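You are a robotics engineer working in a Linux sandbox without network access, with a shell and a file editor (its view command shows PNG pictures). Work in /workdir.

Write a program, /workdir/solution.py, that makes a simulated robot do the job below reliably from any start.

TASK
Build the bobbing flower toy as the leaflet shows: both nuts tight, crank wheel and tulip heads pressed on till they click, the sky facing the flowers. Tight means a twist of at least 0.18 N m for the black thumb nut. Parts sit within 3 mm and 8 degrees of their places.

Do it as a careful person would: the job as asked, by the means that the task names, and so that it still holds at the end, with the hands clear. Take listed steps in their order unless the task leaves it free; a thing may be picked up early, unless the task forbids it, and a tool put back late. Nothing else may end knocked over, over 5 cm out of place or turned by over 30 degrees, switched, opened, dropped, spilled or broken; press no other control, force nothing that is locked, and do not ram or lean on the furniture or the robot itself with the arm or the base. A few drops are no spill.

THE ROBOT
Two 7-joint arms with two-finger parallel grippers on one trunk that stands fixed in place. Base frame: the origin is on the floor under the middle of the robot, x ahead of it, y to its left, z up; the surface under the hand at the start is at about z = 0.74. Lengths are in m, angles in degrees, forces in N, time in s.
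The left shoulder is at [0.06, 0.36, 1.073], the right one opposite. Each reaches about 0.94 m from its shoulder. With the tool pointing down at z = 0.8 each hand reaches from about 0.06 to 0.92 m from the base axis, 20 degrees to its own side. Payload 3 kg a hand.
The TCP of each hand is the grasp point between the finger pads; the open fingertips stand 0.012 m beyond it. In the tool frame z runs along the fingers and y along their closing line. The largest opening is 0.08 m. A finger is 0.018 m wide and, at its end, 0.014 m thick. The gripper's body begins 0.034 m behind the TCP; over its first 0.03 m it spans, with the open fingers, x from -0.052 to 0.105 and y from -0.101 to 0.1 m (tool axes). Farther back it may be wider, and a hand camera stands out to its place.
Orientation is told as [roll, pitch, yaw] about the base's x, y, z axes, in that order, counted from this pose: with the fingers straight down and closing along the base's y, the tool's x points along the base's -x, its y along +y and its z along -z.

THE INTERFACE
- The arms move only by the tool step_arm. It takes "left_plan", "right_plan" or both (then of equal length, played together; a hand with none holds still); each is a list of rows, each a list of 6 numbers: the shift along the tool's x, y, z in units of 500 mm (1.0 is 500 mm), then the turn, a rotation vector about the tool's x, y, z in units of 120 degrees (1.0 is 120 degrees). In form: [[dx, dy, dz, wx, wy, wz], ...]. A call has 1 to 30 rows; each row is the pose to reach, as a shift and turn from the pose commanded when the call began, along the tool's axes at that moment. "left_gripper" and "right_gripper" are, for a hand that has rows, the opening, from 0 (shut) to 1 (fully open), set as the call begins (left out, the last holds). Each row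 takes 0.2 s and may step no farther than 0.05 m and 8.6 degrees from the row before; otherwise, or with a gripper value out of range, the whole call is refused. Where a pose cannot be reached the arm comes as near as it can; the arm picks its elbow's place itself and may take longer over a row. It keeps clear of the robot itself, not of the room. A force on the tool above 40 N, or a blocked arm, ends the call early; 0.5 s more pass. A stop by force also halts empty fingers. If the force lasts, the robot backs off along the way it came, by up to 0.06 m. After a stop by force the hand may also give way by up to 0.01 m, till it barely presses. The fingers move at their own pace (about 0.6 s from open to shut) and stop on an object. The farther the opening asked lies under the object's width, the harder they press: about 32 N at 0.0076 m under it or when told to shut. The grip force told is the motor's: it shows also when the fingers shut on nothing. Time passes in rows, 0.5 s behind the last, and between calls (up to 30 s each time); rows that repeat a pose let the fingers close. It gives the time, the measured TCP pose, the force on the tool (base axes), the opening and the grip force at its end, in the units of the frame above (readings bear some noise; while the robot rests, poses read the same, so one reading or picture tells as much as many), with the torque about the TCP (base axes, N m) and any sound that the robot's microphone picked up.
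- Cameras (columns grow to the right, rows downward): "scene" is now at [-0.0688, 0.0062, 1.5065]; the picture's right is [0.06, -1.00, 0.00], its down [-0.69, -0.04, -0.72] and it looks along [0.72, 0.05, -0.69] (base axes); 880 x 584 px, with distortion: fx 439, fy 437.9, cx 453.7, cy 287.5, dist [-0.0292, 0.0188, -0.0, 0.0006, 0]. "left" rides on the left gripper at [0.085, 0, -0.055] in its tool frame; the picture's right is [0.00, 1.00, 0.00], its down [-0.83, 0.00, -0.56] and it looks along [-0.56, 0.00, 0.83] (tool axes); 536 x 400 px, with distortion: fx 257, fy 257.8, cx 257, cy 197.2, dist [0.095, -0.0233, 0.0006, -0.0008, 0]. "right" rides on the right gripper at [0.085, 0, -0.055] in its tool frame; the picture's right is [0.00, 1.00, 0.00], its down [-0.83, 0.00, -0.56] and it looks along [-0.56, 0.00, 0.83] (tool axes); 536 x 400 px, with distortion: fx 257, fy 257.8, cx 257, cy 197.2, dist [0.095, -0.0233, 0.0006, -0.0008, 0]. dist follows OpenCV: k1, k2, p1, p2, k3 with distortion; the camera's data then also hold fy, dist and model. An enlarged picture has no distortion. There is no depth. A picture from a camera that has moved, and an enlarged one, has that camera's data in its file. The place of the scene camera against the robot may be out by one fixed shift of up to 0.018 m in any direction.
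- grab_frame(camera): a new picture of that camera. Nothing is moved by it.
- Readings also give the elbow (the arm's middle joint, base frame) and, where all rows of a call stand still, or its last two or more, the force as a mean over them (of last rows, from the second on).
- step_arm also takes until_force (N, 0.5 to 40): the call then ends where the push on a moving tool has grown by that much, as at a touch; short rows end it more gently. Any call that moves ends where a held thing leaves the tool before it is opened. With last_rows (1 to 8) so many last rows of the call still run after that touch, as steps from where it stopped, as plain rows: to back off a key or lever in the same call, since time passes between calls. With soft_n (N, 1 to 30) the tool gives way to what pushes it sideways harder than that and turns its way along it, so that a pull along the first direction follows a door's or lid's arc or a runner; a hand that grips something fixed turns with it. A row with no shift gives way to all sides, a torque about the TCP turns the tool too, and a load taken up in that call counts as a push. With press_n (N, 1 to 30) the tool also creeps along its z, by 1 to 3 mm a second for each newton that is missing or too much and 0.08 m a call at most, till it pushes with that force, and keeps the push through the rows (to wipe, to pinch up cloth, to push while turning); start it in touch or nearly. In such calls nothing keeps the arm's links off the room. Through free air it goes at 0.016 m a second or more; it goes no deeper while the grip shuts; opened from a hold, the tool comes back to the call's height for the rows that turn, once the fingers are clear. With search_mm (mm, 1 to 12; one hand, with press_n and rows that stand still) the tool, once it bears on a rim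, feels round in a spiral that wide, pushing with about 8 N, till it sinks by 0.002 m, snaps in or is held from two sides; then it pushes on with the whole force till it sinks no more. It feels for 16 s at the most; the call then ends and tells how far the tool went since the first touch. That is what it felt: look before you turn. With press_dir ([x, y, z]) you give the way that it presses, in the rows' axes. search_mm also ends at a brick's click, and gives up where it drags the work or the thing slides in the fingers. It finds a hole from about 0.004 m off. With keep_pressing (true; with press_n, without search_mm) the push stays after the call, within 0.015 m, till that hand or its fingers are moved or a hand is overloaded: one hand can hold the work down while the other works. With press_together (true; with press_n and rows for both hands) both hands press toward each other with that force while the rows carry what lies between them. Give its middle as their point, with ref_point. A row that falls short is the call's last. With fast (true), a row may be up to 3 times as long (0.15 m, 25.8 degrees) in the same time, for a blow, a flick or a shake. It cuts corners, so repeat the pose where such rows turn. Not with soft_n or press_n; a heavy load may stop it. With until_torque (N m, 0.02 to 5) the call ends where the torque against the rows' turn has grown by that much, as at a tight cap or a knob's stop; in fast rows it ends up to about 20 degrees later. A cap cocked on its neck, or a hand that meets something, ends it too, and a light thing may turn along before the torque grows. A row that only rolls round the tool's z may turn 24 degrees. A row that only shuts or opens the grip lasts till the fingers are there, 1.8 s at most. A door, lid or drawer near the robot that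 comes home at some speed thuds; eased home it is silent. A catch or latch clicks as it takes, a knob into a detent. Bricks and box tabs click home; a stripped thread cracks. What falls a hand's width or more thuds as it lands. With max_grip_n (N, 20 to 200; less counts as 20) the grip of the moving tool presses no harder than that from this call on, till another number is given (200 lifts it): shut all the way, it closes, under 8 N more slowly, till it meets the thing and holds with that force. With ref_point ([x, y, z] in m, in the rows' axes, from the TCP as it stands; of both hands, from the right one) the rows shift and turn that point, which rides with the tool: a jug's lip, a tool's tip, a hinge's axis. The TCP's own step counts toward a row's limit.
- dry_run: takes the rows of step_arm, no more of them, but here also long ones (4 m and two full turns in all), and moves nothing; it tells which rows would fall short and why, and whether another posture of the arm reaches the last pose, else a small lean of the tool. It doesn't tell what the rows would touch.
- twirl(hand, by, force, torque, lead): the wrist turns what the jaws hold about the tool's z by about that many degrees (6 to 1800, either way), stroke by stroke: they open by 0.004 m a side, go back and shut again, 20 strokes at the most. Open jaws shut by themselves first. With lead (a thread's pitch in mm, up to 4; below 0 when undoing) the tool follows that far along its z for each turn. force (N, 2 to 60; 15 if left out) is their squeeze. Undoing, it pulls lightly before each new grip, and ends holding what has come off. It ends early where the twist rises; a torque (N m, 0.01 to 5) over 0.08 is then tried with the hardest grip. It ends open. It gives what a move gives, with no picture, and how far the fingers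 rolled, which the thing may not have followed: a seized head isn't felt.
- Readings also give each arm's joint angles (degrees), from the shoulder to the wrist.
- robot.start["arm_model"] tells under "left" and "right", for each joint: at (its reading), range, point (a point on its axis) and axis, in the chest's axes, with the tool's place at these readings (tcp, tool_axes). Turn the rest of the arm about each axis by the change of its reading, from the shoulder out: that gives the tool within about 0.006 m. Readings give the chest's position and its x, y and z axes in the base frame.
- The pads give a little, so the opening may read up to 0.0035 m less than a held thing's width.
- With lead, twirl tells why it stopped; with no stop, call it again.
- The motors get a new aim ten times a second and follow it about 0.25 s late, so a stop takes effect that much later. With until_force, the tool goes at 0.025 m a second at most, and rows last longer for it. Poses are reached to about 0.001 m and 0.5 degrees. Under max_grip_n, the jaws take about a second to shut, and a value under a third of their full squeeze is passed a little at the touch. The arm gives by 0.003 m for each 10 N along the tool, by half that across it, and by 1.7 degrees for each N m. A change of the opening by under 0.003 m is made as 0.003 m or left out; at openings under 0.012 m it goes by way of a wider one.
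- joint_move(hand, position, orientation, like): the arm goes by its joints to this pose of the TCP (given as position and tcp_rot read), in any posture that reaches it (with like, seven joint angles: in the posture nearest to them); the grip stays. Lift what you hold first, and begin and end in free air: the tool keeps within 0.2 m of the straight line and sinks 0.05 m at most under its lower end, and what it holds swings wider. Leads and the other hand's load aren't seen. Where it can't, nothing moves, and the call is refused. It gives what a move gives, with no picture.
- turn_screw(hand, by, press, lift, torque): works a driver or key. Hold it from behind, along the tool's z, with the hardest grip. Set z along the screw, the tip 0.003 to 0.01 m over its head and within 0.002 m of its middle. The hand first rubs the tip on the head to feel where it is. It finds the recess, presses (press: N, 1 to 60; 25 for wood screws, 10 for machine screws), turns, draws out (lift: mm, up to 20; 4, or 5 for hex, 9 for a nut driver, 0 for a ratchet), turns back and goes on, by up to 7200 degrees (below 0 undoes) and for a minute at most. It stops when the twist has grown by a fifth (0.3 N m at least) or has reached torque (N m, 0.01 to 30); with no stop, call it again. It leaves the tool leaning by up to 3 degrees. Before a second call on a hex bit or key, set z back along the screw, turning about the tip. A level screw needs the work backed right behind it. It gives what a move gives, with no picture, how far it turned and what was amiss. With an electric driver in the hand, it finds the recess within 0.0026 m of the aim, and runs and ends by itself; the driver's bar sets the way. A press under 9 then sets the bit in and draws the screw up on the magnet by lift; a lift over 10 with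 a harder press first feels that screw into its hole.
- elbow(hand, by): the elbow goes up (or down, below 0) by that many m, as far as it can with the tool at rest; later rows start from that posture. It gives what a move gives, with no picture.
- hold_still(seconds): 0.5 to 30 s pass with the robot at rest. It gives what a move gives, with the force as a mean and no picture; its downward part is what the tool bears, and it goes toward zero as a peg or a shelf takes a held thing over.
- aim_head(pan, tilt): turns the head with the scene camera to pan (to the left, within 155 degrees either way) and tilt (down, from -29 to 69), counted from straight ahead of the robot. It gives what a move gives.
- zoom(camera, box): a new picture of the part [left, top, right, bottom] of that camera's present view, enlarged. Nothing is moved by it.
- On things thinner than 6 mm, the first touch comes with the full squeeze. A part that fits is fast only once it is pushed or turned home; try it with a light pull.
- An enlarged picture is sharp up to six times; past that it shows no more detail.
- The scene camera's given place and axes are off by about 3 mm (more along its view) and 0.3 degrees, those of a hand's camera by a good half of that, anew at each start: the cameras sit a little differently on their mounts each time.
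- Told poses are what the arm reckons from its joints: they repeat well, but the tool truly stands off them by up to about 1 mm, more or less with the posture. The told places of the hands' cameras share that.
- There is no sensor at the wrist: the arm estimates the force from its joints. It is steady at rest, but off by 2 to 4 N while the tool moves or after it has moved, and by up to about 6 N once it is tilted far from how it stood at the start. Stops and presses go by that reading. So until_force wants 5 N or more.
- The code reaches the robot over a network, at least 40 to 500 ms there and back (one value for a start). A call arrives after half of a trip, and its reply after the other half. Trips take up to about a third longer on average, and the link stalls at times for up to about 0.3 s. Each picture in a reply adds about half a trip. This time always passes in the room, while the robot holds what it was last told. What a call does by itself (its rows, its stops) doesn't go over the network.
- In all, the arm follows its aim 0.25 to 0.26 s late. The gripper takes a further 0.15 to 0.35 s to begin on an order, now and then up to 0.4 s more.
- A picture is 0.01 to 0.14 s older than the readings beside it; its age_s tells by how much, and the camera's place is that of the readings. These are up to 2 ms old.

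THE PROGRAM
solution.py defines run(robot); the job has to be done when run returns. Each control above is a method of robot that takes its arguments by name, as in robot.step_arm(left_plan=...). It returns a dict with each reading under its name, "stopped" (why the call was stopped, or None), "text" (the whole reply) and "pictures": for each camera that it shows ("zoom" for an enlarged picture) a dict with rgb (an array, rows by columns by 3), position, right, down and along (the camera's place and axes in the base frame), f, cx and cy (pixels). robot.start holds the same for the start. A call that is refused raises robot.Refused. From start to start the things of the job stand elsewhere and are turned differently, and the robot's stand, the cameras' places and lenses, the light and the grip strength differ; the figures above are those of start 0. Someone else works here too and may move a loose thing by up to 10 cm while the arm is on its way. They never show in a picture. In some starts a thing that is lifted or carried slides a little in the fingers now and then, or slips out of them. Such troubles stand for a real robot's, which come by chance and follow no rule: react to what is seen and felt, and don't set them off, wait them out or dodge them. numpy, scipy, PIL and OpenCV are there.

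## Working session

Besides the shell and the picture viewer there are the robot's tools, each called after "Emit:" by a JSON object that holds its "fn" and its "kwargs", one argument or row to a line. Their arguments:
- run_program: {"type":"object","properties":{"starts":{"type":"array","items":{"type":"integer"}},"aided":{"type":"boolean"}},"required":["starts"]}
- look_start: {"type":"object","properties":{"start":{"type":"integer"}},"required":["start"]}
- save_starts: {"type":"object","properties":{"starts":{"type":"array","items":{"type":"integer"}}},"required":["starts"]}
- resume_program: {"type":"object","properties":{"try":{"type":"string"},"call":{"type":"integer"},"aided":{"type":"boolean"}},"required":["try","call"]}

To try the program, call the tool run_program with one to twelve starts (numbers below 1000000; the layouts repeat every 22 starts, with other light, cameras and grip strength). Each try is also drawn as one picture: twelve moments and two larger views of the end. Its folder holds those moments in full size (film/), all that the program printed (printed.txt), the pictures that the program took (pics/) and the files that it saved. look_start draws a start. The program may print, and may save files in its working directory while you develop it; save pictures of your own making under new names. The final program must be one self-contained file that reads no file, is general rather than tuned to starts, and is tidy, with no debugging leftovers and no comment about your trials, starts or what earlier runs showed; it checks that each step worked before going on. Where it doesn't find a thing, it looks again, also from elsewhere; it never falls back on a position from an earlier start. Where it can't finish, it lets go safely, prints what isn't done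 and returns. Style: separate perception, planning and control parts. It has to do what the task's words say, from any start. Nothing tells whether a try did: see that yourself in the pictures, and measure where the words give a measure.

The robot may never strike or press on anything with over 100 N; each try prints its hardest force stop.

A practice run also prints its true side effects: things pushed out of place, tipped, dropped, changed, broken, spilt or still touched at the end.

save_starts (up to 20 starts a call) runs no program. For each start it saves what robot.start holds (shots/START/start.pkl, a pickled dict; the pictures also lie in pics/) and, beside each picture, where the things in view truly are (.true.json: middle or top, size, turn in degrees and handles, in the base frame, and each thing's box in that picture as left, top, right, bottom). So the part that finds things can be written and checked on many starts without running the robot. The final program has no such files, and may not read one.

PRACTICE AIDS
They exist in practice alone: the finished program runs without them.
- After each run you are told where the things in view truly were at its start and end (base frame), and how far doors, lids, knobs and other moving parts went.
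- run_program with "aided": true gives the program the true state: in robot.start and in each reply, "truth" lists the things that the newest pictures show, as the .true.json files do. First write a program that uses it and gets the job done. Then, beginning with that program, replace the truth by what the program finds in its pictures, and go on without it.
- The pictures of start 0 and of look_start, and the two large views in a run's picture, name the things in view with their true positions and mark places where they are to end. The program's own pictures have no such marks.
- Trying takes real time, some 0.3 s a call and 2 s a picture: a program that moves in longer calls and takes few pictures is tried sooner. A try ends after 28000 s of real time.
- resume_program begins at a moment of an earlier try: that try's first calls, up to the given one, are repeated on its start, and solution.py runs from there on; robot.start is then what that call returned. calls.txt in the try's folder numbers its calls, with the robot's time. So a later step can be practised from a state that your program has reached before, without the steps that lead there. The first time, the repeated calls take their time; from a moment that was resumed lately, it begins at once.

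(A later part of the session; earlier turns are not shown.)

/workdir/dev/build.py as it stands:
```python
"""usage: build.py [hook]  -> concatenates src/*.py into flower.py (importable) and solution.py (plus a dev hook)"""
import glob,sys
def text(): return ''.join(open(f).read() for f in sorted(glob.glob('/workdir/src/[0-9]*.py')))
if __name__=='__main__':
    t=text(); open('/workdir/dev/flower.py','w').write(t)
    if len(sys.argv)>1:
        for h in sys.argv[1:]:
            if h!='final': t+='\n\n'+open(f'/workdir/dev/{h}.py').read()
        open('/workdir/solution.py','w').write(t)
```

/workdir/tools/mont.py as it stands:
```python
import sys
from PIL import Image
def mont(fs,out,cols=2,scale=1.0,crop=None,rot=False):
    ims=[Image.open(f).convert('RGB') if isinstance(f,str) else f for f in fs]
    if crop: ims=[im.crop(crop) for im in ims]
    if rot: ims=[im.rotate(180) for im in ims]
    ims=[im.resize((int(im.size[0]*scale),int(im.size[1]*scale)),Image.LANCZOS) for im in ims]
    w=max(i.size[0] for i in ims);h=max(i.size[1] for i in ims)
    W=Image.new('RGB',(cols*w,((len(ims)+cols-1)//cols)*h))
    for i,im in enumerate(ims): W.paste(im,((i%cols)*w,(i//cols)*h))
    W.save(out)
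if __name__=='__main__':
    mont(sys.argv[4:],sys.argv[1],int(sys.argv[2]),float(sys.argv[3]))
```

```bash
cd /workdir; cat src/25_things.py src/60_control.py tools/dry.py dev/dbg.py
```

```text
class Kind:
    """A sort of part.

    rests:  the ways it can lie on a table, each with the turn (degrees) after which it looks the same again.
            It may be put down in the first few of them, which steady counts.
    twins:  the motions that bring it onto itself.
    holds:  where two fingers can take it, twins aside: (point in mm, closing line, width in mm, cost) and, if
            the fingers can come from one side only, the way they point."""

    def __init__(self, name, shape, rests, twins=(np.eye(4),), holds=(), steady=1):
        self.name, self.shape, self.twins, self.holds, self.steady = name, shape, np.array(twins), holds, steady
        self.rests = [(self.on_table(T), period) for T, period in rests]
        self.is_round = len(twins) >= 24

    def on_table(self, T):
        points, middle = apply(T, self.shape.quads.reshape(-1, 3)), apply(T, self.shape.middle)
        return shift(-middle[0], -middle[1], TABLE - points[:, 2].min()) @ T

    def like(self, pose, other):
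        """The twin of a pose that comes nearest to another pose."""
        twin = max(pose @ self.twins, key=lambda T: np.trace(T[:3, :3].T @ other[:3, :3]))
        return twin @ turn(Z, heading(twin[:3, :3].T @ other[:3, 0]) * self.is_round)


def spins(axis, step):
    return [turn(axis, angle) for angle in range(0, 360, step)]


def axial_holds(width, costs, lines=(Y,)):
    """Holds across a thing's z axis, from the cost of each height."""
    return [((0, 0, z), line, width, cost) for z, cost in costs.items() for line in lines]


def picket_hold(end, slant, lean):
    """A hold across the corners of an end picket: one fingertip reaches into the gap beside it, as far as it goes."""
    (sin, cos), (flat, steep) = ((np.sin(a), np.cos(a)) for a in np.radians([slant, lean]))
    ahead, overlap = np.array([-end * sin, cos, 0]), 8 * sin - 0.6
    corner = (60 * end, 0, 43.5 - overlap * steep / flat) + ahead * (6 * sin - 3 * cos + overlap)
    way = ahead * flat - Z * steep
    return (corner - 12 * way - 9 * (ahead * steep + Z * flat), np.array([cos, end * sin, 0]), 12 * cos + 6 * sin,
            (60 - lean) / 15 + (33 - slant) / 6, way)


def stem_kind(name, length):
    return Kind(name, stem_shape(length), [(turn(Y, 90 + 190 / (length - 45)), 360), (turn(Y, 85.7), 360)], spins(Z, 15),
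                axial_holds(7.7, {length - 10: 0.5, length - 18: 0.1, length - 27: 0}))


def tulip_kind(name, paint):
    return Kind(name, tulip_shape(paint), [(STANDING, 72), (turn(X, 180), 72), (turn(Y, 75), 360), (turn(Y, 105), 360)],
                spins(Z, 15), axial_holds(34, {15: 0, 18: 0.3}))


STANDING = np.eye(4)
BASE = Kind("base", base_shape(), [(STANDING, 360)])
LEAFLET = Kind("leaflet", leaflet_shape(), [(STANDING, 360)])
WALL = Kind("wall", wall_shape(), [(STANDING, 180), (turn(Y, 90), 360), (turn(X, 90), 360)], spins(Z, 180),
            axial_holds(55.2, {58: 0, 66: 0.2, 74: 0.6, 40: 0.5})
            + [((0, 18, z), X, 12, cost) for z, cost in ((60, 0.5), (68, 0.7), (75, 1))])
CAMSHAFT = Kind("camshaft", camshaft_shape(), [(turn(X, angle), 360) for angle in range(0, 360, 60)],
                holds=[((x, 0, 0), T[:3, 1], 10, 0) for x in (-26, 26) for T in spins(X, 15)[:12]])
DECK = Kind("deck", deck_shape(), [(STANDING, 180), (turn(X, 90), 360)], spins(Z, 180),
            [((x, 0, z), Y, 55.7, x / 40 + z / 10 - 1) for x in (0, 20) for z in (10, 12, 14, 16, 17.5)])
NUT = Kind("nut", nut_shape(), [(STANDING, 45), (turn(X, 90) @ turn(Z, 22.5), 180)],
           [T @ flip for T in spins(Z, 15) for flip in (STANDING, turn_about((0, 0, 8 * MM), turn(X, 180)))],
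           axial_holds(26.5, {8: 0, 12: 0, 16: 0.1}))
CRANK = Kind("crank wheel", crank_shape(),
             [(turn(X, angle), 360) for angle in (0, 90, 180, 270)] + [(turn(Y, -90), 360), (turn(Y, 60), 360)],
             holds=[(apply(T, (x, 0, z)), T[:3, 1], 48, abs(z) / 10 + abs(x - 9) / 10)
                    for T in spins(X, 45)[:4] for x in (9, 13.5) for z in (-4, 0, 4)], steady=5)
LEAF = Kind("leaf pair", leaf_shape(), [(STANDING, 180), (turn(X, 180), 180), (turn(X, 90), 360)], spins(Z, 180),
            axial_holds(17.8, {8: 0, 14: 0.1}) + axial_holds(17.8, {17.5: 0.6}, [T[:3, 1] for T in spins(Z, 15)[:12]]))
TOADSTOOL = Kind("toadstool", toadstool_shape(), [(turn(Y, 69), 360), (turn(Y, 150), 360), (STANDING, 1)], spins(Z, 15),
                 axial_holds(34, {34: 0}))
FENCE = Kind("fence", fence_shape(), [(turn(X, 90), 360), (STANDING, 180)], spins(Z, 180),
             [picket_hold(end, slant, lean) for end in SIDES for slant in (27, 33) for lean in (60, 52, 45)], steady=0)
SKY = Kind("sky", sky_shape(), [(turn(X, 90), 360), (turn(X, -90), 360)],
           holds=[((side * x, 0, z), Y, 6, x / 25) for side in SIDES
                  for x, z in ((84, 60), (84, 90), (84, 120), (83, 145), (68, 166), (48, 182), (25, 192))], steady=0)
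STEM_LENGTHS = (122, 146, 100)
STEMS = [stem_kind(f"{name} stem", length) for name, length in zip(("medium", "long", "short"), STEM_LENGTHS)]
TULIPS = [tulip_kind("red tulip", RED), tulip_kind("yellow tulip", YELLOW), tulip_kind("purple tulip", PURPLE)]

FENCE_SLOT, SKY_SLOT = at_mm(30, -50, 6), at_mm(0, 52, 6)
FENCE_IN_RACK, SKY_RIGHTED = at_mm(0, -27.3, 8), at_mm(0, 28.8, 8) @ turn(X, 2.5)

# The holders that the kit comes in, and what stands where in them.
RACKS = [
    (Kind("cradle", cradle_shape(), [(STANDING, 360)]), [(CAMSHAFT, at_mm(0, 0, 32.8))]),
    (Kind("wall rack", block_shape(170, 76, 22), [(STANDING, 360)]),
     [(WALL, at_mm(-59, 0, 8)), (WALL, at_mm(-1, 0, 8)), (CRANK, at_mm(43.3, 0, 32))]),
    (Kind("sky rack", block_shape(200, 99.5, 22), [(STANDING, 360)]),
     [(FENCE, FENCE_IN_RACK), (SKY, at_mm(0, 28, 8) @ turn(X, -3.8))]),
    (Kind("stem rack", block_shape(190, 49.6, 34), [(STANDING, 360)]),
     [(TOADSTOOL, at_mm(-69, 0, 20)), (STEMS[1], at_mm(-23, 0, 8)), (STEMS[2], at_mm(23, 0, 8)),
      (STEMS[0], at_mm(69, 0, 8))]),
]
LOOSE = [DECK, *TULIPS, NUT, NUT, LEAF, LEAF, LEAF]
MOVING = [CAMSHAFT, CRANK, LEAF, *STEMS, *TULIPS]


class Thing:
    """One thing on the table. It rides on its parent: a rack, the toy, a hand or nothing."""

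    def __init__(self, kind, local=None, parent=None):
        self.kind, self.shape, self.local, self.parent = kind, kind.shape, local, parent
        self.home = self.last_seen = None

    @property
    def root(self):
        return self.parent.root if isinstance(self.parent, Thing) else self

    def rides_on(self, other):
        return self is other or (isinstance(self.parent, Thing) and self.parent.rides_on(other))

    @property
    def known(self):
        return self.root.local is not None

    @property
    def pose(self):
        return self.local if self.parent is None else self.parent.pose @ self.local

    @pose.setter
    def pose(self, T):
        self.local = T if self.parent is None else inverse(self.parent.pose) @ T

    @property
    def middle(self):
        return apply(self.pose, self.shape.middle)

    def attach(self, parent, pose=None):
        pose = self.pose if pose is None else pose
        self.parent = parent
        self.pose = pose

    def forget(self):
        self.last_seen = self.middle if self.known else self.last_seen
        self.parent = self.local = None


# ======================================================================================================
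# Control
# ======================================================================================================

class Mishap(Exception):
    """Something didn't go as planned; the step may be tried again."""


class Sensor:
    """What is known of one camera."""

    def __init__(self, picture):
        self.told = Camera(picture["position"], [picture["right"], picture["down"], picture["along"]], picture["f"],
                           (picture["cx"], picture["cy"]), np.shape(picture["rgb"])[1::-1])
        self.error, self.palette = np.zeros(3), None


class Arm:
    """One arm with its gripper. A held thing is its load; while it works at close quarters, it is engaged in a grip."""

    STILL_ROWS = 3

    def __init__(self, rig, side):
        self.rig, self.side, self.load, self.load_width, self.engaged = rig, side, None, 0.0, None

    @property
    def pose(self):
        T = shift(self.rig.readings[self.side + "_position"])
        T[:3, :3] = Rotation.from_euler("xyz", self.rig.readings[self.side + "_tcp_rot"], degrees=True).as_matrix()
        return T @ DOWN

    @property
    def opening(self):
        return self.rig.readings[self.side + "_opening"]

    @property
    def force(self):
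        return np.array(self.rig.readings[self.side + "_contact_force"])

    @property
    def joints(self):
        return np.array(self.rig.readings[self.side + "_joint angles"])

    @property
    def other(self):
        return self.rig.arms[HANDS[1 - HANDS.index(self.side)]]

    @property
    def fingers(self):
        return [(FINGER, self.pose @ T @ shift(0, self.opening / 2, 0)) for T in spins(Z, 180)]

    @property
    def links(self):
        """All of the arm that can hide something from a camera."""
        ends = SHOULDERS[self.side], np.array(self.rig.readings[self.side + "_elbow"]), arm_rods(self.side, self.pose)[1][0]
        return [(HAND, self.pose), *self.fingers, *[(LIMB, shift(a) @ turn_onto(Z, b - a)) for a, b in zip(ends, ends[1:])]]

    def run(self, poses, opening=None, **options):
        """Runs through the poses. False if a touch that was asked for ended that early."""
        poses = list(poses)
        if opening is not None:
            options[self.side + "_gripper"] = float(np.clip(opening / WIDE_OPEN, 0, 1))
        while poses:
            back = inverse(self.pose)
            rows = [np.append(at(back @ T) / 0.5, turn_vector(back @ T) / 120) for T in poses[:30]]
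            count = max(1, next((k for k, row in enumerate(rows) if max(norm(row[:3]), norm(row[3:])) > 1), len(rows)))
            reply = self.rig.call("step_arm", **{self.side + "_plan": np.array(rows[:count]).tolist()}, **options)
            stopped = reply["stopped"] or ""
            poses = poses[count:]
            options.pop(self.side + "_gripper", None)
            if self.load and ("left the tool" in stopped or self.opening < self.load_width / 2):
                name = self.load.kind.name
                self.load.forget()
                self.load = None
                raise Mishap(f"the {name} slipped out of the fingers")
            if "passed its limit" in stopped or (stopped and not {"until_force", "search_mm"} & set(options)):
                raise Mishap(f"the {self.side} arm was stopped: {stopped}")
            if stopped:
                return False
        return True

    def line(self, goal, step=0.012, settle=True, **options):
        """Goes straight to a pose near by."""
        poses = glide(self.side, self.pose, goal, step, 5.0)
        return self.run(poses + poses[-1:] * (self.STILL_ROWS * settle), **options)

    def unwind(self, goal, joints):
        """Goes through free air to a pose, in the posture nearest to these joint angles; False if there is no way."""
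        angles = Rotation.from_matrix((goal @ DOWN)[:3, :3]).as_euler("xyz", degrees=True)
        try:
            self.rig.call("joint_move", hand=self.side, position=at(goal).tolist(), orientation=angles.tolist(), like=joints)
        except Mishap:
            return False
        return True

    def raise_elbow(self):
        self.rig.call("elbow", hand=self.side, by=0.15)

    def press(self, way, force, rows=5, **options):
        """Creeps along a way till the tool pushes with that force."""
        self.run([self.pose] * rows, press_n=force, press_dir=(way @ self.pose[:3, :3]).tolist(), **options)

    def twirl(self, by, torque):
        """Turns a nut stroke by stroke, and tells whether the twist has reached that torque."""
        stopped = self.rig.call("twirl", hand=self.side, by=by, torque=torque, lead=PITCH)["stopped"]
        if stopped and "twist" not in stopped:
            raise Mishap(f"the {self.side} arm was stopped: {stopped}")
        return bool(stopped)

    def set_opening(self, opening, **options):
        self.run([self.pose], opening, **options)

    def grip(self, width, **options):
        """Shuts the fingers, and tells whether they have met something of about that width."""
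        self.set_opening(0, **options)
        return width * 0.8 - 0.003 < self.opening < width * 1.1 + 0.002


class Rig:
    """The robot: its arms and its cameras."""

    def __init__(self, robot):
        self.robot, self.readings, self.clicks = robot, robot.start, 0
        self.arms = {side: Arm(self, side) for side in HANDS}
        self.sensors = {name: Sensor(robot.start["pictures"][name]) for name in ("scene", *HANDS)}

    def call(self, tool, **arguments):
        try:
            reply = getattr(self.robot, tool)(**arguments)
        except self.robot.Refused as refusal:
            raise Mishap(f"{tool} was refused: {refusal}") from None
        if "left_position" in reply:
            self.readings = reply
        self.clicks += any(sound in str(reply.get("heard")) for sound in ("snap", "click"))
        return reply

    def camera(self, name):
        camera, error = copy.copy(self.sensors[name].told), self.sensors[name].error
        if name in self.arms:
            T = self.arms[name].pose
            camera.origin, camera.axes = apply(T, EYE + error), EYE_AXES @ T[:3, :3].T
        else:
            camera.origin = camera.origin + error
        return camera

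    def look(self, name, points, slack=0.0003):
        """An enlarged picture of these points."""
        camera = self.camera(name)
        picture = self.call("zoom", camera=name, box=camera.box_around(points))["pictures"]["zoom"]
        hands = [link for arm in self.arms.values() for link in arm.links]
        view = View(picture, name, camera, slack, hands, self.sensors[name].palette)
        if view.palette is None:
            pixels = view.project(grid(steps(0.53, 0.95, 0.015), steps(-0.55, 0.55, 0.015), [TABLE]))[0]
            view.palette = self.sensors[name].palette = Palette(view.colours(pixels[view.shows(pixels)][None])[0])
        return view
"dry.py layouts [steps]: the planner on the true layouts, nothing moves"
import sys,time; sys.path.insert(0,'/workdir/tools')
from worlds import *
def PS(T): return f"{angle_between(T[:3,2],-Z):.0f}>{heading(T[:3,2]):.0f}"
class FakeArm(Arm):
    pose=None; opening=.08
class Dry(Builder):
    def __init__(s,w):
        s.world=w; s.out=[]; s.rig=s; s.arms={h:FakeArm(s,h) for h in HANDS}; s.reset()
        for r in w.racks: r.home=r.pose
    def reset(s):
        for h,a in s.arms.items(): a.pose=PARKED[h]; a.load=None
    def way(s,arm,goal,opening):
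        if route(arm.side,arm.pose,goal,s.space(arm),opening,arm.load) is None: s.out.append('NOWAY')
        arm.pose=goal
    def slide(s,root,goal,holds,least=.03):
        if norm(apply(goal,root.shape.corners)-apply(root.pose,root.shape.corners))<least: return
        d=at(goal)-at(root.pose); m=f"<{root.kind.name[:3]} {d[0]*1000:.0f},{d[1]*1000:.0f},{turn_vector(inverse(root.pose)@goal)[2]:.0f}"
        try:
            if s.on: a,b=s.grips_on(root,holds,goal); m+=a.side[0].upper()
            root.pose=goal
        except Mishap: m+=' NOGRIP'
        if s.on or root.kind is BASE: s.out.append(m+'>')
    def carry_all(s,th,seat,verbose):
        m=''
        for _ in range(5):
            goals=seat.stations()
            try: a,b=s.plan(th,goals)
            except Mishap: m+='-'; continue
            arm=s.arms[a.side]; s.way(arm,shift(a.back)@a.tool,a.opening)
            th.pose=a.station.pose; arm.pose=a.tool; th.attach(arm); arm.load=th; arm.pose=shift(a.station.way*a.station.length)@a.tool
            s.way(arm,within_reach(arm.side,shift(b.station.way*(b.station.length+STANDOFF))@b.tool),a.width)
            th.attach(None,b.station.pose); arm.load=None; arm.pose=shift(b.back)@b.tool
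            if b.station not in goals or True: s.way(arm,PARKED[arm.side],.08)
            m+=a.side[0].upper()+(f'({a.cost+b.cost:.0f})' if a.cost+b.cost>2.5 else '')+(f'v{b.station.short*1000:.0f}' if b.station.short else '')
            if verbose: print(th.kind.name,PS(a.tool),round(a.cost,1),round(float(posture(a.side,a.tool)[0]),3),PS(b.tool),round(b.cost,1),round(float(posture(a.side,b.tool)[0]),3),(at(inverse(b.station.pose)@b.tool)*1000).round().tolist())
            if th.kind is SKY: m+=f"[{(inverse(b.station.pose)@b.tool)[0,3]*1000:.0f} {posture(a.side,a.tool)[0]:.3f} {posture(a.side,b.tool)[0]:.3f}]"
            if b.station in goals: return m,shift(-seat.way*b.station.short)@b.station.pose
        return m+'FAIL',seat.pose
def dry(n,verbose=False,only=None):
    w=world(n); b=Dry(w); b.out.append(f'{n}:')
    for k,(th,seat) in enumerate(leaflet_steps(w)):
        b.on=not only or k in only; b.make_room(th); T=seat.pose
        if not th.known: b.out.append('?'+th.kind.name[:3])
        elif b.on:
            if k==4: b.out.append('/'.join(f"{posture(s,w.base.pose@at_mm(*st,135)@DOWN)[0]:.3f}" for s,st in zip(HANDS,STUDS)))
            t=time.time(); m,T=b.carry_all(th,seat,verbose); b.out.append(th.kind.name[:3]+':'+m+(f'[{time.time()-t:.0f}s]' if time.time()-t>25 else ''))
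        th.attach(seat.host,T)
        if th.kind in STEMS: th.pose=shift(0,0,-.006)@th.pose
    print(' '.join(b.out),flush=True); return w
if __name__=='__main__':
    only=eval(sys.argv[2]) if len(sys.argv)>2 else None; ns=eval(sys.argv[1])
    for n in np.ravel(ns): dry(int(n),np.ndim(ns)==0,only)
# ---------------- development hooks (not part of the final program)
import pickle,time,os,sys
np.set_printoptions(suppress=True,linewidth=170,precision=2)
class D: log=None; n=0; pic=0; t0=time.time(); b=None; draw=True; fits=[]
def LOG(*a):
    if D.log is None: D.log=open('log.txt','w')
    D.log.write(f'[{D.n} {time.time()-D.t0:.0f}s] '+' '.join(str(x) for x in a)+'\n'); D.log.flush()
def PS(T): return f"{np.round(at(T)*1000,1)} yaw {swing_and_yaw(T)[1]:.0f} lean {angle_between(T[:3,2],-Z):.0f}>{heading(T[:3,2]):.0f}"
_call=Rig.call
def call(s,tool,**k):
    D.n+=1
    r=_call(s,tool,**k)
    if tool=='zoom': D.pic+=1; return r
    h=k.get('hand') or ('left' if 'left_plan' in k else 'right'); a=s.arms[h]
    LOG(' ',tool,h,len(k.get(h+'_plan',[])),{x:(round(y,3) if isinstance(y,float) else y) for x,y in k.items() if 'plan' not in x and x!='hand'},PS(a.pose),'F',a.force.round(1),'o',round(a.opening*1000,1),('J',a.joints.round().astype(int).tolist()) if len(k.get(h+'_plan',[0]*20))>14 and 'until_force' not in k else '',('STOP '+r['stopped'][:110]) if r.get('stopped') else '',('SOUND '+str(r['sound'])) if r.get('sound') else '')
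    extra=[l for l in r['text'].split('\n') if not l.startswith(('left_','right_','time','chest','head ','left joints','right joints'))]
    if 'heard' in r['text'] and not hasattr(D,'keys'): D.keys=1; LOG('KEYS',[(x,r[x]) for x in r if 'heard' in x or 'sound' in x])
    if extra and (tool!='step_arm' or 'heard' in r['text'] or 'out of reach' in r['text']): LOG('     TEXT',' | '.join(extra)[:500])
    return r
Rig.call=call
_look=Rig.look
def look(s,name,points,slack=.0003):
    v=_look(s,name,points,slack); v.num=D.n; return v
Rig.look=look
_fit=fit
NAMES={id(k.shape):k.name for k in globals().values() if isinstance(k,Kind)}; NAMES.update({id(k.shape):k.name for k in STEMS+TULIPS})
def fit(guesses,views,others=(),reach=.004):
    _fit(guesses,views,others,reach); r=guesses[0].camera_shifts
    LOG('    fit',[getattr(v,'num',0) for v in views],' | '.join(f"{NAMES.get(id(g.shape),'grp')} s{g.support:.2f} n{g.points} d{np.r_[g.change[:3]*1000,np.degrees(g.change[3:])].round(1)}" for g in guesses),{k:(x*1000).round(1).tolist() for k,x in r.items() if norm(x)>.0003})
    for v in views: v.last=getattr(v,'last',{}); v.last.update({id(g.shape):(g.shape,g.pose,v.origin+r[v.name],[(h.shape,h.pose) for h in guesses if h is not g]+list(others)) for g in guesses})
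    for v in D.fits:
        if v not in views: draw(v)
    D.fits=list(views)
def draw(v):
    if not D.draw: return
    im=np.clip(v.rgb*1.25,0,255).astype('u1'); o0=v.origin
    for sh,T,d,others in list(v.last.values())[-3:]:
        v.origin=d; o=Outline(v,sh,T,others+v.hands,120); off,st=o.match(v,.001)
        for p,dd,s in zip(o.pixels,off,st):
            c=(0,255,0) if s>.4 and abs(dd)*np.median(o.depth)/v.focal<.0006 else (255,255,0) if s>.4 else (255,0,255)
            cv2.circle(im,(int(p[0]*16),int(p[1]*16)),14,c,-1,cv2.LINE_AA,4)
    v.origin=o0
    if v.axes[1]@Z>.2: im=np.ascontiguousarray(im[::-1,::-1])
    cv2.putText(im,f'{v.num} {v.name}',(3,14),0,.5,(255,255,0)); os.makedirs('ov',exist_ok=True); cv2.imwrite(f'ov/{v.num:04d}.jpg',im[...,::-1])
def traced(cls,name,show=lambda s,a,r:''):
    f=getattr(cls,name)
    def g(s,*a,**k):
        LOG(name,*[x.kind.name if isinstance(x,Thing) else x.side for x in a if isinstance(x,(Thing,Arm))]); t=time.time()
        try: r=f(s,*a,**k)
        except Mishap as e: LOG('  !!',name,e); raise
        m=show(s,a,r)
        if m: LOG('  ->',name,m,f'{time.time()-t:.1f}s')
        return r
    setattr(cls,name,g)
def GS(g): return 'held' if g is None else f"{g.side} {PS(g.tool)} open {g.opening*1000:.0f} back {(g.back*1000).round(0)} cost {g.cost:.1f} in-part {(at(inverse(g.station.pose)@g.tool)*1000).round(0)}"
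traced(Handler,'plan',lambda s,a,r:'\n      pick '+GS(r[0])+'\n      place '+GS(r[1]))
traced(Handler,'grips_on',lambda s,a,r:'\n      pick '+GS(r[0])+'\n      place '+GS(r[1]))
for n in 'take slide put_down survey calibrate_head withdraw recover carry locate give_room'.split(): traced(Handler,n)
traced(Handler,'eyes_on',lambda s,a,r:r)
for n in 'insert measure check click_on screw steady install straighten'.split(): traced(Builder,n)
_misfit=Seat.misfit
def misfit(s,t):
    r=_misfit(s,t); LOG('  misfit',t.kind.name,f'out {r[0]*1000:.1f} beside {r[1]*1000:.1f} askew {r[2]:.1f}'); return r
Seat.misfit=misfit
def state_of(b):
    w=b.world; ix={id(t):i for i,t in enumerate(w.things)}
    return dict(n=D.n,things=[(t.local,None if t.parent is None else t.parent.side if isinstance(t.parent,Arm) else ix[id(t.parent)],{k:v for k,v in vars(t).items() if k not in('kind','shape','local','parent')}) for t in w.things],
        sensors={k:(vars(s.told),s.error,s.palette.cloth if s.palette else None) for k,s in b.rig.sensors.items()},widths={h:a.load_width for h,a in b.arms.items()},
        readings={k:v for k,v in b.rig.readings.items() if k not in('pictures','truth')},extra={k:v for k,v in vars(b).items() if isinstance(v,(int,float,str,np.ndarray))})
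def checkpoint(b,tag):
    pickle.dump(state_of(b),open(f'cp_{tag}.pkl','wb')); LOG('=== checkpoint',tag,'call',D.n)
def restore(robot,path):
    S=pickle.load(open(path,'rb')) if isinstance(path,str) else path; st=robot.start
    class R: pass
    fake=R(); fake.start=dict(S['readings'],pictures={k:dict(position=v[0]['origin'],right=v[0]['axes'][0],down=v[0]['axes'][1],along=v[0]['axes'][2],f=v[0]['focal'],cx=v[0]['middle'][0],cy=v[0]['middle'][1],rgb=np.zeros((v[0]['size'][1],v[0]['size'][0],3))) for k,v in S['sensors'].items()})
    b=Builder(fake); b.rig.robot=robot; D.n=S['n']; vars(b).update(S['extra'])
    if st and 'left_position' in st: b.rig.readings=st
    if st and 'zoom' in st.get('pictures',{}): D.pic=1
    for k,(_,e,c) in S['sensors'].items(): b.rig.sensors[k].error=e; b.rig.sensors[k].palette=Palette(np.array([c]))
    for t,(T,p,more) in zip(b.world.things,S['things']):
        t.local=T; t.parent=None if p is None else b.arms[p] if isinstance(p,str) else b.world.things[p]; vars(t).update(more)
        if isinstance(p,str): b.arms[p].load=t; b.arms[p].load_width=S['widths'][p]
    for t in b.world.things:
        if t.kind in STEMS and t.parent is not None and t.parent.kind is DECK: t.attach(b.world.base)
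    for r in b.world.racks:
        if r.home is None: r.home=r.pose
    return b
def flush():
    for v in D.fits: draw(v)

def recorded(name):
    f=getattr(Builder,name)
    def g(s,*a):
        ix={id(t):i for i,t in enumerate(s.world.things)}
        def enc(x): return ('thing',ix[id(x)]) if isinstance(x,Thing) else ('arm',x.side) if isinstance(x,Arm) else ('seat',dict(vars(x),host=ix[id(x.host)])) if isinstance(x,Seat) else ('raw',x)
        if D.record:
            with open('rec.pkl','ab') as fh: pickle.dump(dict(name=name,n=D.n,pic=D.pic,args=[enc(x) for x in a],state=state_of(s)),fh)
        return f(s,*a)
    setattr(Builder,name,g)
D.record=True
for n in 'measure sight sight_load check look_over'.split():
    if hasattr(Builder,n): recorded(n)
```

```bash
cd /workdir; sed -n 300,328p src/70_job.py; cat src/35_world.py; cat tools/worlds.py tools/top.py
```

```text
        arm = self.pinch(root, grip)
        start, held = root.pose, inverse(root.pose) @ arm.pose
        count = 1 + int(max(norm(at(goal) - at(start)) / 0.004, norm(turn_vector(inverse(start) @ goal)) / 1.5))
        arm.run([between(start, goal, min(k / count, 1)) @ held for k in range(1, count + 3)])
        root.pose, arm.engaged = goal, last
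        self.withdraw(arm)
        self.sight(root, arm)

    def give_room(self, thing):
        """Slides the toy or a rack away from a thing that lies too near it to be taken."""
        world, spots = self.world, shadow(apply(thing.pose, thing.shape.cloud), 0.1, 0.004)
        root = min((world.base, *world.racks), key=lambda root: room_around(root.shape, root.pose, spots) if root.known else 1)
        holds = handholds(world, root)
        if holds and room_around(root.shape, root.pose, spots) < 0.03:
            self.slide(root, away_from(root, thing, self.space(without=[thing, *world.group(root)])), holds)


class Seat:
    """A part's place: its pose on its host, the way out of it and how deep the part goes in (mm).

    mouth:  where the two first meet, in the part's frame.
    spin:   if the part may be turned anyhow about its x axis, the step in which that is tried.
    sinks:  how much farther the part may go in by itself.
    bites:  how far out the part stands when it begins to need screwing or pressing.
    drops:  from how high the part may be let fall where the hand can't take it all the way.
    pause:  how far in front of the seat the part waits to be measured.
    watch:  how far above the mouth, and how far around, the cameras watch it."""

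    def __init__(self, host, local, depth, mouth=((0, 0, 0),), way=Z, spin=360, square=False, sinks=0, bites=0, drops=(0,),


class World:
    """Where everything is believed to be."""

    def __init__(self):
        self.base, self.leaflet = Thing(BASE), Thing(LEAFLET)
        self.racks = [Thing(kind) for kind, _ in RACKS]
        racked = [Thing(kind, T, rack) for rack, (_, contents) in zip(self.racks, RACKS) for kind, T in contents]
        self.things = [self.base, self.leaflet, *self.racks, *racked, *[Thing(kind) for kind in LOOSE]]

    def of_kind(self, kind):
        return [thing for thing in self.things if thing.kind is kind]

    def placed(self, without=()):
        return [(thing.shape, thing.pose) for thing in self.things if thing.known and thing not in without]

    def clouds(self, without=()):
        return [apply(T, shape.cloud) for shape, T in self.placed(without)]

    def group(self, root, without=()):
        """A thing with all that rides on it."""
        return [thing for thing in self.things if thing.rides_on(root) and thing not in without]

    def moving_parts(self):
        return [thing for thing in self.group(self.base) if thing.kind in MOVING]

    def group_shape(self, root, without=()):
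        def within(thing):
            return np.eye(4) if thing is root else within(thing.parent) @ thing.local

        group = self.group(root, without)
        return joined([(thing.shape, within(thing)) for thing in group]) if len(group) > 1 else root.shape


# How far a pose may be off, in mm along and degrees about a frame's axes.
FLAT = (10, 10, 0.6, 0.2, 0.2, 10)
FREE = (12, 12, 8, 15, 15, 15)
SEATED = (2, 2, 3, 3, 3, 3)
HELD = (0.8, 0.8, 0.8, 1, 1.5, 1.5)
SLIPPED = (3, 1, 3, 1.5, 6, 1.5)

WORK_AREA = ((0.78, 0.0), (0.28, 0.5))


def trusted(guess):
    return guess is not None and guess.support > 0.5 and guess.points >= 20


def better(guess, other, margin):
    """The other guess if it is borne out better by that margin, or else the first."""
    return other if trusted(other) and (not trusted(guess) or other.support > guess.support + margin) else guess


def best_fit(guesses, views, known, reach):
    for guess in guesses:
        fit([guess], views, known, reach)
    return max(guesses, key=lambda guess: guess.support, default=None)


def search(shape, rests, views, area, known, spread=FLAT, yaws=None):
    """The best guess of a shape that rests in one of the given ways in an area: (centre, half its extent)."""
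    (centre, half), guesses = area, []
    step = float(np.clip(shape.radius / 8, 0.003, 0.005))
    step_turn = float(np.clip(np.degrees(2 * step / shape.radius), 3, 15))
    offsets = grid(steps(-half[0], half[0], step), steps(-half[1], half[1], step), [0])
    poses = [shift(centre[0], centre[1], 0) @ turn(Z, yaw) @ T for T, period in rests
             for yaw in (np.arange(0, period, step_turn) if yaws is None else steps(*yaws, step_turn))]
    for score, T in scan(views[0], shape, poses, offsets, step, known):
        if score > 0.1 and (not guesses or score > 0.7 * guesses[0][0]):
            guess = Guess(shape, T, shift(apply(T, shape.middle)), spread)
            fit([guess], views, known, 1.5 * step)
            middle = apply(guess.pose, shape.middle)
            if all(other is not shape or norm(apply(B, other.middle) - middle) > 0.012 for other, B in known):
                guesses.append((score, guess))
    return max(guesses, key=lambda found: found[0] + found[1].support, default=(0, None))[1]


def find(world, root, views, area=WORK_AREA):
    """Looks over an area for a thing that stands on the table; first as a kit is laid out, then in any way."""
    shape, known = world.group_shape(root, world.moving_parts()), world.placed(world.group(root))
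    facing = (-135, -45) if root.shape.radius > 0.09 else None
    guess = search(shape, root.kind.rests[:1], views, area, known, FLAT, facing)
    if not trusted(guess) or guess.support < 0.65:
        guess = better(guess, search(shape, root.kind.rests, views, area, known, FREE if root.kind.holds else FLAT), 0.1)
    if trusted(guess):
        root.pose = guess.pose
        root.home = guess.pose if root.home is None else root.home
    return trusted(guess)


def attitudes(kind, step):
    """All the ways in which a part can be turned, about so many degrees apart."""
    axes = [turn(Z, yaw) @ turn(Y, tilt) for tilt in steps(0, 180, step)
            for yaw in steps(0, 360, step / max(np.sin(np.radians(tilt)), step / 360))[1:]]
    return [T @ turn(Z, spin) for T in axes for spin in steps(0, 360 / len(kind.twins), 360 if kind.is_round else step)[1:]
            ] or axes


def find_fallen(world, thing, views, area):
    """Looks for a part that may lie anyhow, also on or against other things, by its brightest paint."""
    shape, known, (centre, half) = thing.shape, world.placed([thing]), area
    amounts = np.bincount(shape.paint, shape.areas, PLAIN + 1)
    paint = (amounts * [1e-3 if paint in (WOOD, WHITE) else paint != PLAIN for paint in range(PLAIN + 1)]).argmax()
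    heart = np.average(shape.centre, axis=0, weights=shape.areas * (shape.paint == paint))
    points = grid(*[steps(c - h, c + h, 0.005) for c, h in zip(centre, half)], steps(TABLE + 0.004, TABLE + 0.16, 0.005))
    if world.leaflet.known:
        points = points[apply(inverse(world.leaflet.pose @ turn(X, -30)), points)[:, 1] < -0.012]
    blur = float(np.clip(shape.radius / 9, 0.002, 0.008))
    turns = attitudes(thing.kind, 9 if thing.kind in STEMS else 18)
    for spot in itertools.islice(patches(views, paint, points, known, 1.3 * shape.radius), 3):
        guesses = []
        for view in sorted(views, key=lambda view: -paint_map(view, paint, known, 4)[
                tuple(np.clip(view.project(spot)[0], 0, view.size - 1).astype(int)[::-1])])[:2]:
            offsets = grid(*[steps(-4 * blur, 4 * blur, blur)] * 2) @ view.axes[:2]
            poses = [shift(spot) @ T @ shift(-heart) for T in turns]
            guesses += [Guess(shape, T, shift(spot), FREE) for _, T in scan(view, shape, poses, offsets, blur, known)]
        guess = best_fit(guesses, views, known, 2.5 * blur)
        if trusted(guess):
            thing.pose = guess.pose
            return True
    return False


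def track(world, root, views, without=(), spread=FLAT, far=0.03):
    """Corrects the pose of a thing that stands by itself from near views; False if it isn't about there."""
    without = [*without, *world.moving_parts()]
    shape, known = world.group_shape(root, without), world.placed(world.group(root, without))
    frame = shift(apply(root.pose, shape.middle))
    guess = Guess(shape, root.pose, frame, spread)
    fit([guess], views, known, 0.004)
    if not trusted(guess) or guess.support < 0.7:
        span = min(np.degrees(far / shape.radius), 90)
        other = search(shape, [(shift(-frame[0, 3], -frame[1, 3], 0) @ root.pose, 0)], views, (at(frame), (far, far)),
                       known, spread, (-span, span))
        guess = better(guess, other, 0.08)
    if trusted(guess):
        root.pose = guess.pose
    return trusted(guess)


def refit(world, thing, views, spread, frame=None, reach=0.003):
    """A guess of one thing's pose, made from where it is believed to be."""
    guess = Guess(thing.shape, thing.pose, shift(thing.middle) if frame is None else frame, spread)
    fit([guess], views, world.placed([thing]), reach)
    return guess


def track_stem(world, stem, views):
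    """Corrects how high a stem stands on its cam and how it leans in its bush."""
    shape, known = world.group_shape(stem), world.placed(world.group(stem))
    bush = stem.parent.pose @ shift(np.round(stem.local[0, 3] / 0.052) * 0.052, 0, 0.105)
    lowest_pose = stem.kind.like(bush @ at_mm(0, 0, -35), stem.pose)
    guesses = [Guess(shape, shift(0, 0, rise) @ lowest_pose, bush, (1.5, 1.5, 2, 1.5, 1.5, 0)) for rise in (0.003, 0.009)]
    best = best_fit(guesses, views, known, 0.007)
    if trusted(best):
        stem.pose = best.pose
    return trusted(best)


def track_leaf(world, leaf, views):
    """Corrects how a leaf pair is turned on its stem."""
    guesses = [Guess(leaf.shape, leaf.pose @ T, leaf.pose, (1.5, 1.5, 2, 1, 1, 15)) for T in spins(Z, 30)[:6]]
    best = best_fit(guesses, views, world.placed([leaf]), 0.004)
    if trusted(best):
        leaf.local = leaf.local @ turn(Z, heading((inverse(leaf.pose) @ best.pose)[:3, 0]))
    return trusted(best)


def track_seated(world, thing, poses, views):
    """Finds a thing on the toy, at or near one of these poses."""
    guesses = [Guess(thing.shape, T, shift(apply(T, thing.shape.middle)), SEATED) for T in poses]
    best = best_fit(guesses, views, world.placed(world.group(thing)), 0.004)
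    return best.pose if trusted(best) else None


def track_held(world, thing, tool, views):
    """Corrects how a thing lies in the fingers, between which it may have slid or swung, and sets the views by it."""
    guess = refit(world, thing, views, HELD, tool)
    if guess.support < 0.8:
        guess = better(guess, refit(world, thing, views, SLIPPED, tool, 0.005), 0.1)
    if guess.support < 0.7:
        known, step = world.placed([thing]), min(np.degrees(0.004 / thing.shape.radius), 5)
        poses = [tool @ turn(Y, angle) @ thing.local for angle in steps(-45, 45, step)]
        offsets = grid(steps(-0.04, 0.04, 0.002), [0], steps(-0.04, 0.04, 0.002)) @ tool[:3, :3].T
        poses = [T for view in views for _, T in scan(view, thing.shape, poses, offsets, 0.002, known, 3)] + poses[::4]
        others = [Guess(thing.shape, T, tool, SLIPPED) for T in poses]
        guess = better(guess, best_fit(others, views, known, 0.003), 0.15)
    if trusted(guess):
        thing.pose = guess.pose
        for view in views:
            view.origin, view.slack = view.origin + guess.camera_shifts[view.name], min(view.slack, 0.001)
    return trusted(guess)


def mount_error(view, fingers):
    """How far a hand's camera sits from its told place, judged by its own fingers."""
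    view.hands, view.slack = [], 0.004
    guesses = [Guess(shape, T, T, np.zeros(6)) for shape, T in fingers]
    fit(guesses, [view], reach=0.006)
    return guesses[0].camera_shifts[view.name] if all(trusted(guess) for guess in guesses) else None
"Builds World poses of all 22 layouts from the saved truth (tulips and leaflet from the start picture)."
import sys,pickle,json; sys.path.insert(0,'/workdir/dev')
from flower import *
def make(n):
    st=pickle.load(open(f'/workdir/shots/{n}/start.pkl','rb')); p=st['pictures']['scene']; TR={}
    for c in('scene','left','right'):
        for t in json.load(open(f'/workdir/shots/{n}/pics/000_{c}.true.json'))['things']:
            if not any(np.allclose(t['centre'],u['centre']) for u in TR.get(t['name'],[])): TR.setdefault(t['name'],[]).append(t)
    w=World(); P=lambda t,yaw=None:shift(*t['centre'][:2],TABLE)@turn(Z,t['yaw'] if yaw is None else yaw)
    K=np.array([[p['f'],0,p['cx']],[0,p.get('fy',p['f']),p['cy']],[0,0,1]]); K2=np.array([[2*p['f'],0,2*p['cx']],[0,2*p['f'],2*p['cy']],[0,0,1]])
    m=cv2.initUndistortRectifyMap(K,np.array(p['dist']),None,K2,(1760,1168),cv2.CV_32FC1); q=dict(rgb=cv2.remap(p['rgb'],*m,cv2.INTER_CUBIC),f=K2[0,0],cx=K2[0,2],cy=K2[1,2])
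    v=View(q,'scene',Sensor(p).told,.015,[],None); px=v.project(grid(steps(.53,.95,.015),steps(-.55,.55,.015),[TABLE]))[0]; v.palette=Palette(v.colours(px[v.shows(px)][None])[0])
    w.base.pose=P(TR['crank toy base'][0]); w.of_kind(DECK)[0].pose=P(TR['green deck'][0])
    g=search(DECK.shape,DECK.rests[:1],[v],(at(w.of_kind(DECK)[0].pose),(.03,.03)),[],(10,10,.01,.1,.1,10),(-110,-70)); v.slack=1e-4
    g=search(DECK.shape,DECK.rests[:1],[v],(at(w.of_kind(DECK)[0].pose),(.03,.03)),[],(10,10,.01,.1,.1,10),(-110,-70)); v.origin+=at(w.of_kind(DECK)[0].pose)-at(g.pose)
    c=TR['camshaft'][0]; w.racks[0].pose=P(c,c['yaw']-180)@at_mm(-7,0,0)
    W=max(TR['blue side wall'],key=lambda t:t['centre'][1]); w.racks[1].pose=P(W)@at_mm(59 if len(TR['blue side wall'])>1 else 30,0,0)
    w.racks[2].pose=P(TR['sky board'][0])@at_mm(0,-35,0)
    for name,u in(('red toadstool',-69),('long green stem',-23),('short green stem',23),('medium green stem',69)):
        if name in TR: w.racks[3].pose=P(TR[name][0])@at_mm(-u,0,0)
    for k,name in((NUT,'black thumb nut'),(LEAF,'leaf pair')):
        for th,t in zip(w.of_kind(k),TR.get(name,[])): th.pose=P(t)
    for th in w.things:
        if not th.known and th.parent is None:
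            g=search(th.shape,th.kind.rests[:1],[v],WORK_AREA,w.placed(),FLAT,(-110,-70) if th is w.leaflet else None)
            if g and g.support>.35: th.pose=g.pose
    print(n,[t.kind.name for t in w.things if not t.known],flush=True)
    return [t.local if t.parent is None else None for t in w.things]
def world(n):
    w=World()
    for t,T in zip(w.things,pickle.load(open('/workdir/dev/worlds.pkl','rb'))[n]):
        if t.parent is None: t.local=T
    return w
if __name__=='__main__': pickle.dump({n:make(n) for n in range(22)},open('/workdir/dev/worlds.pkl','wb'))
import sys; sys.path.insert(0,'/workdir/tools')
from worlds import *
from PIL import Image
from mont import mont
COL=[(90,110,130),(190,150,90),(0,0,0),(0,130,40),(130,230,40),(0,0,255),(255,130,0),(255,0,0),(255,255,0),(160,0,220),(255,255,255),(80,200,255),(200,200,200)]
def top(w,text='',extra=(),s=400):
    im=np.full((int(.62*s),int(1.1*s),3),(60,75,95),'u1'); Q=[]
    for sh,T in w.placed()+list(extra): Q+=[(q[:,2].mean(),q,p) for q,p in zip(apply(T,sh.quads),sh.paint)]
    for _,q,p in sorted(Q,key=lambda x:x[0]): cv2.fillConvexPoly(im,(np.c_[(.55-q[:,1])*s,(1.1-q[:,0])*s]*16).astype('i4'),COL[p],8,4)
    cv2.line(im,(0,int(.6*s)),(2000,int(.6*s)),(255,200,0)); cv2.putText(im,text,(3,14),0,.5,(255,255,0)); return Image.fromarray(im)
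if __name__=='__main__': mont([top(world(n),str(n),s=340) for n in range(22)],'/workdir/pics/a.png',5)
```

```bash
cd /workdir; python dev/build.py && python tools/top.py
```

```text
(no output)
```

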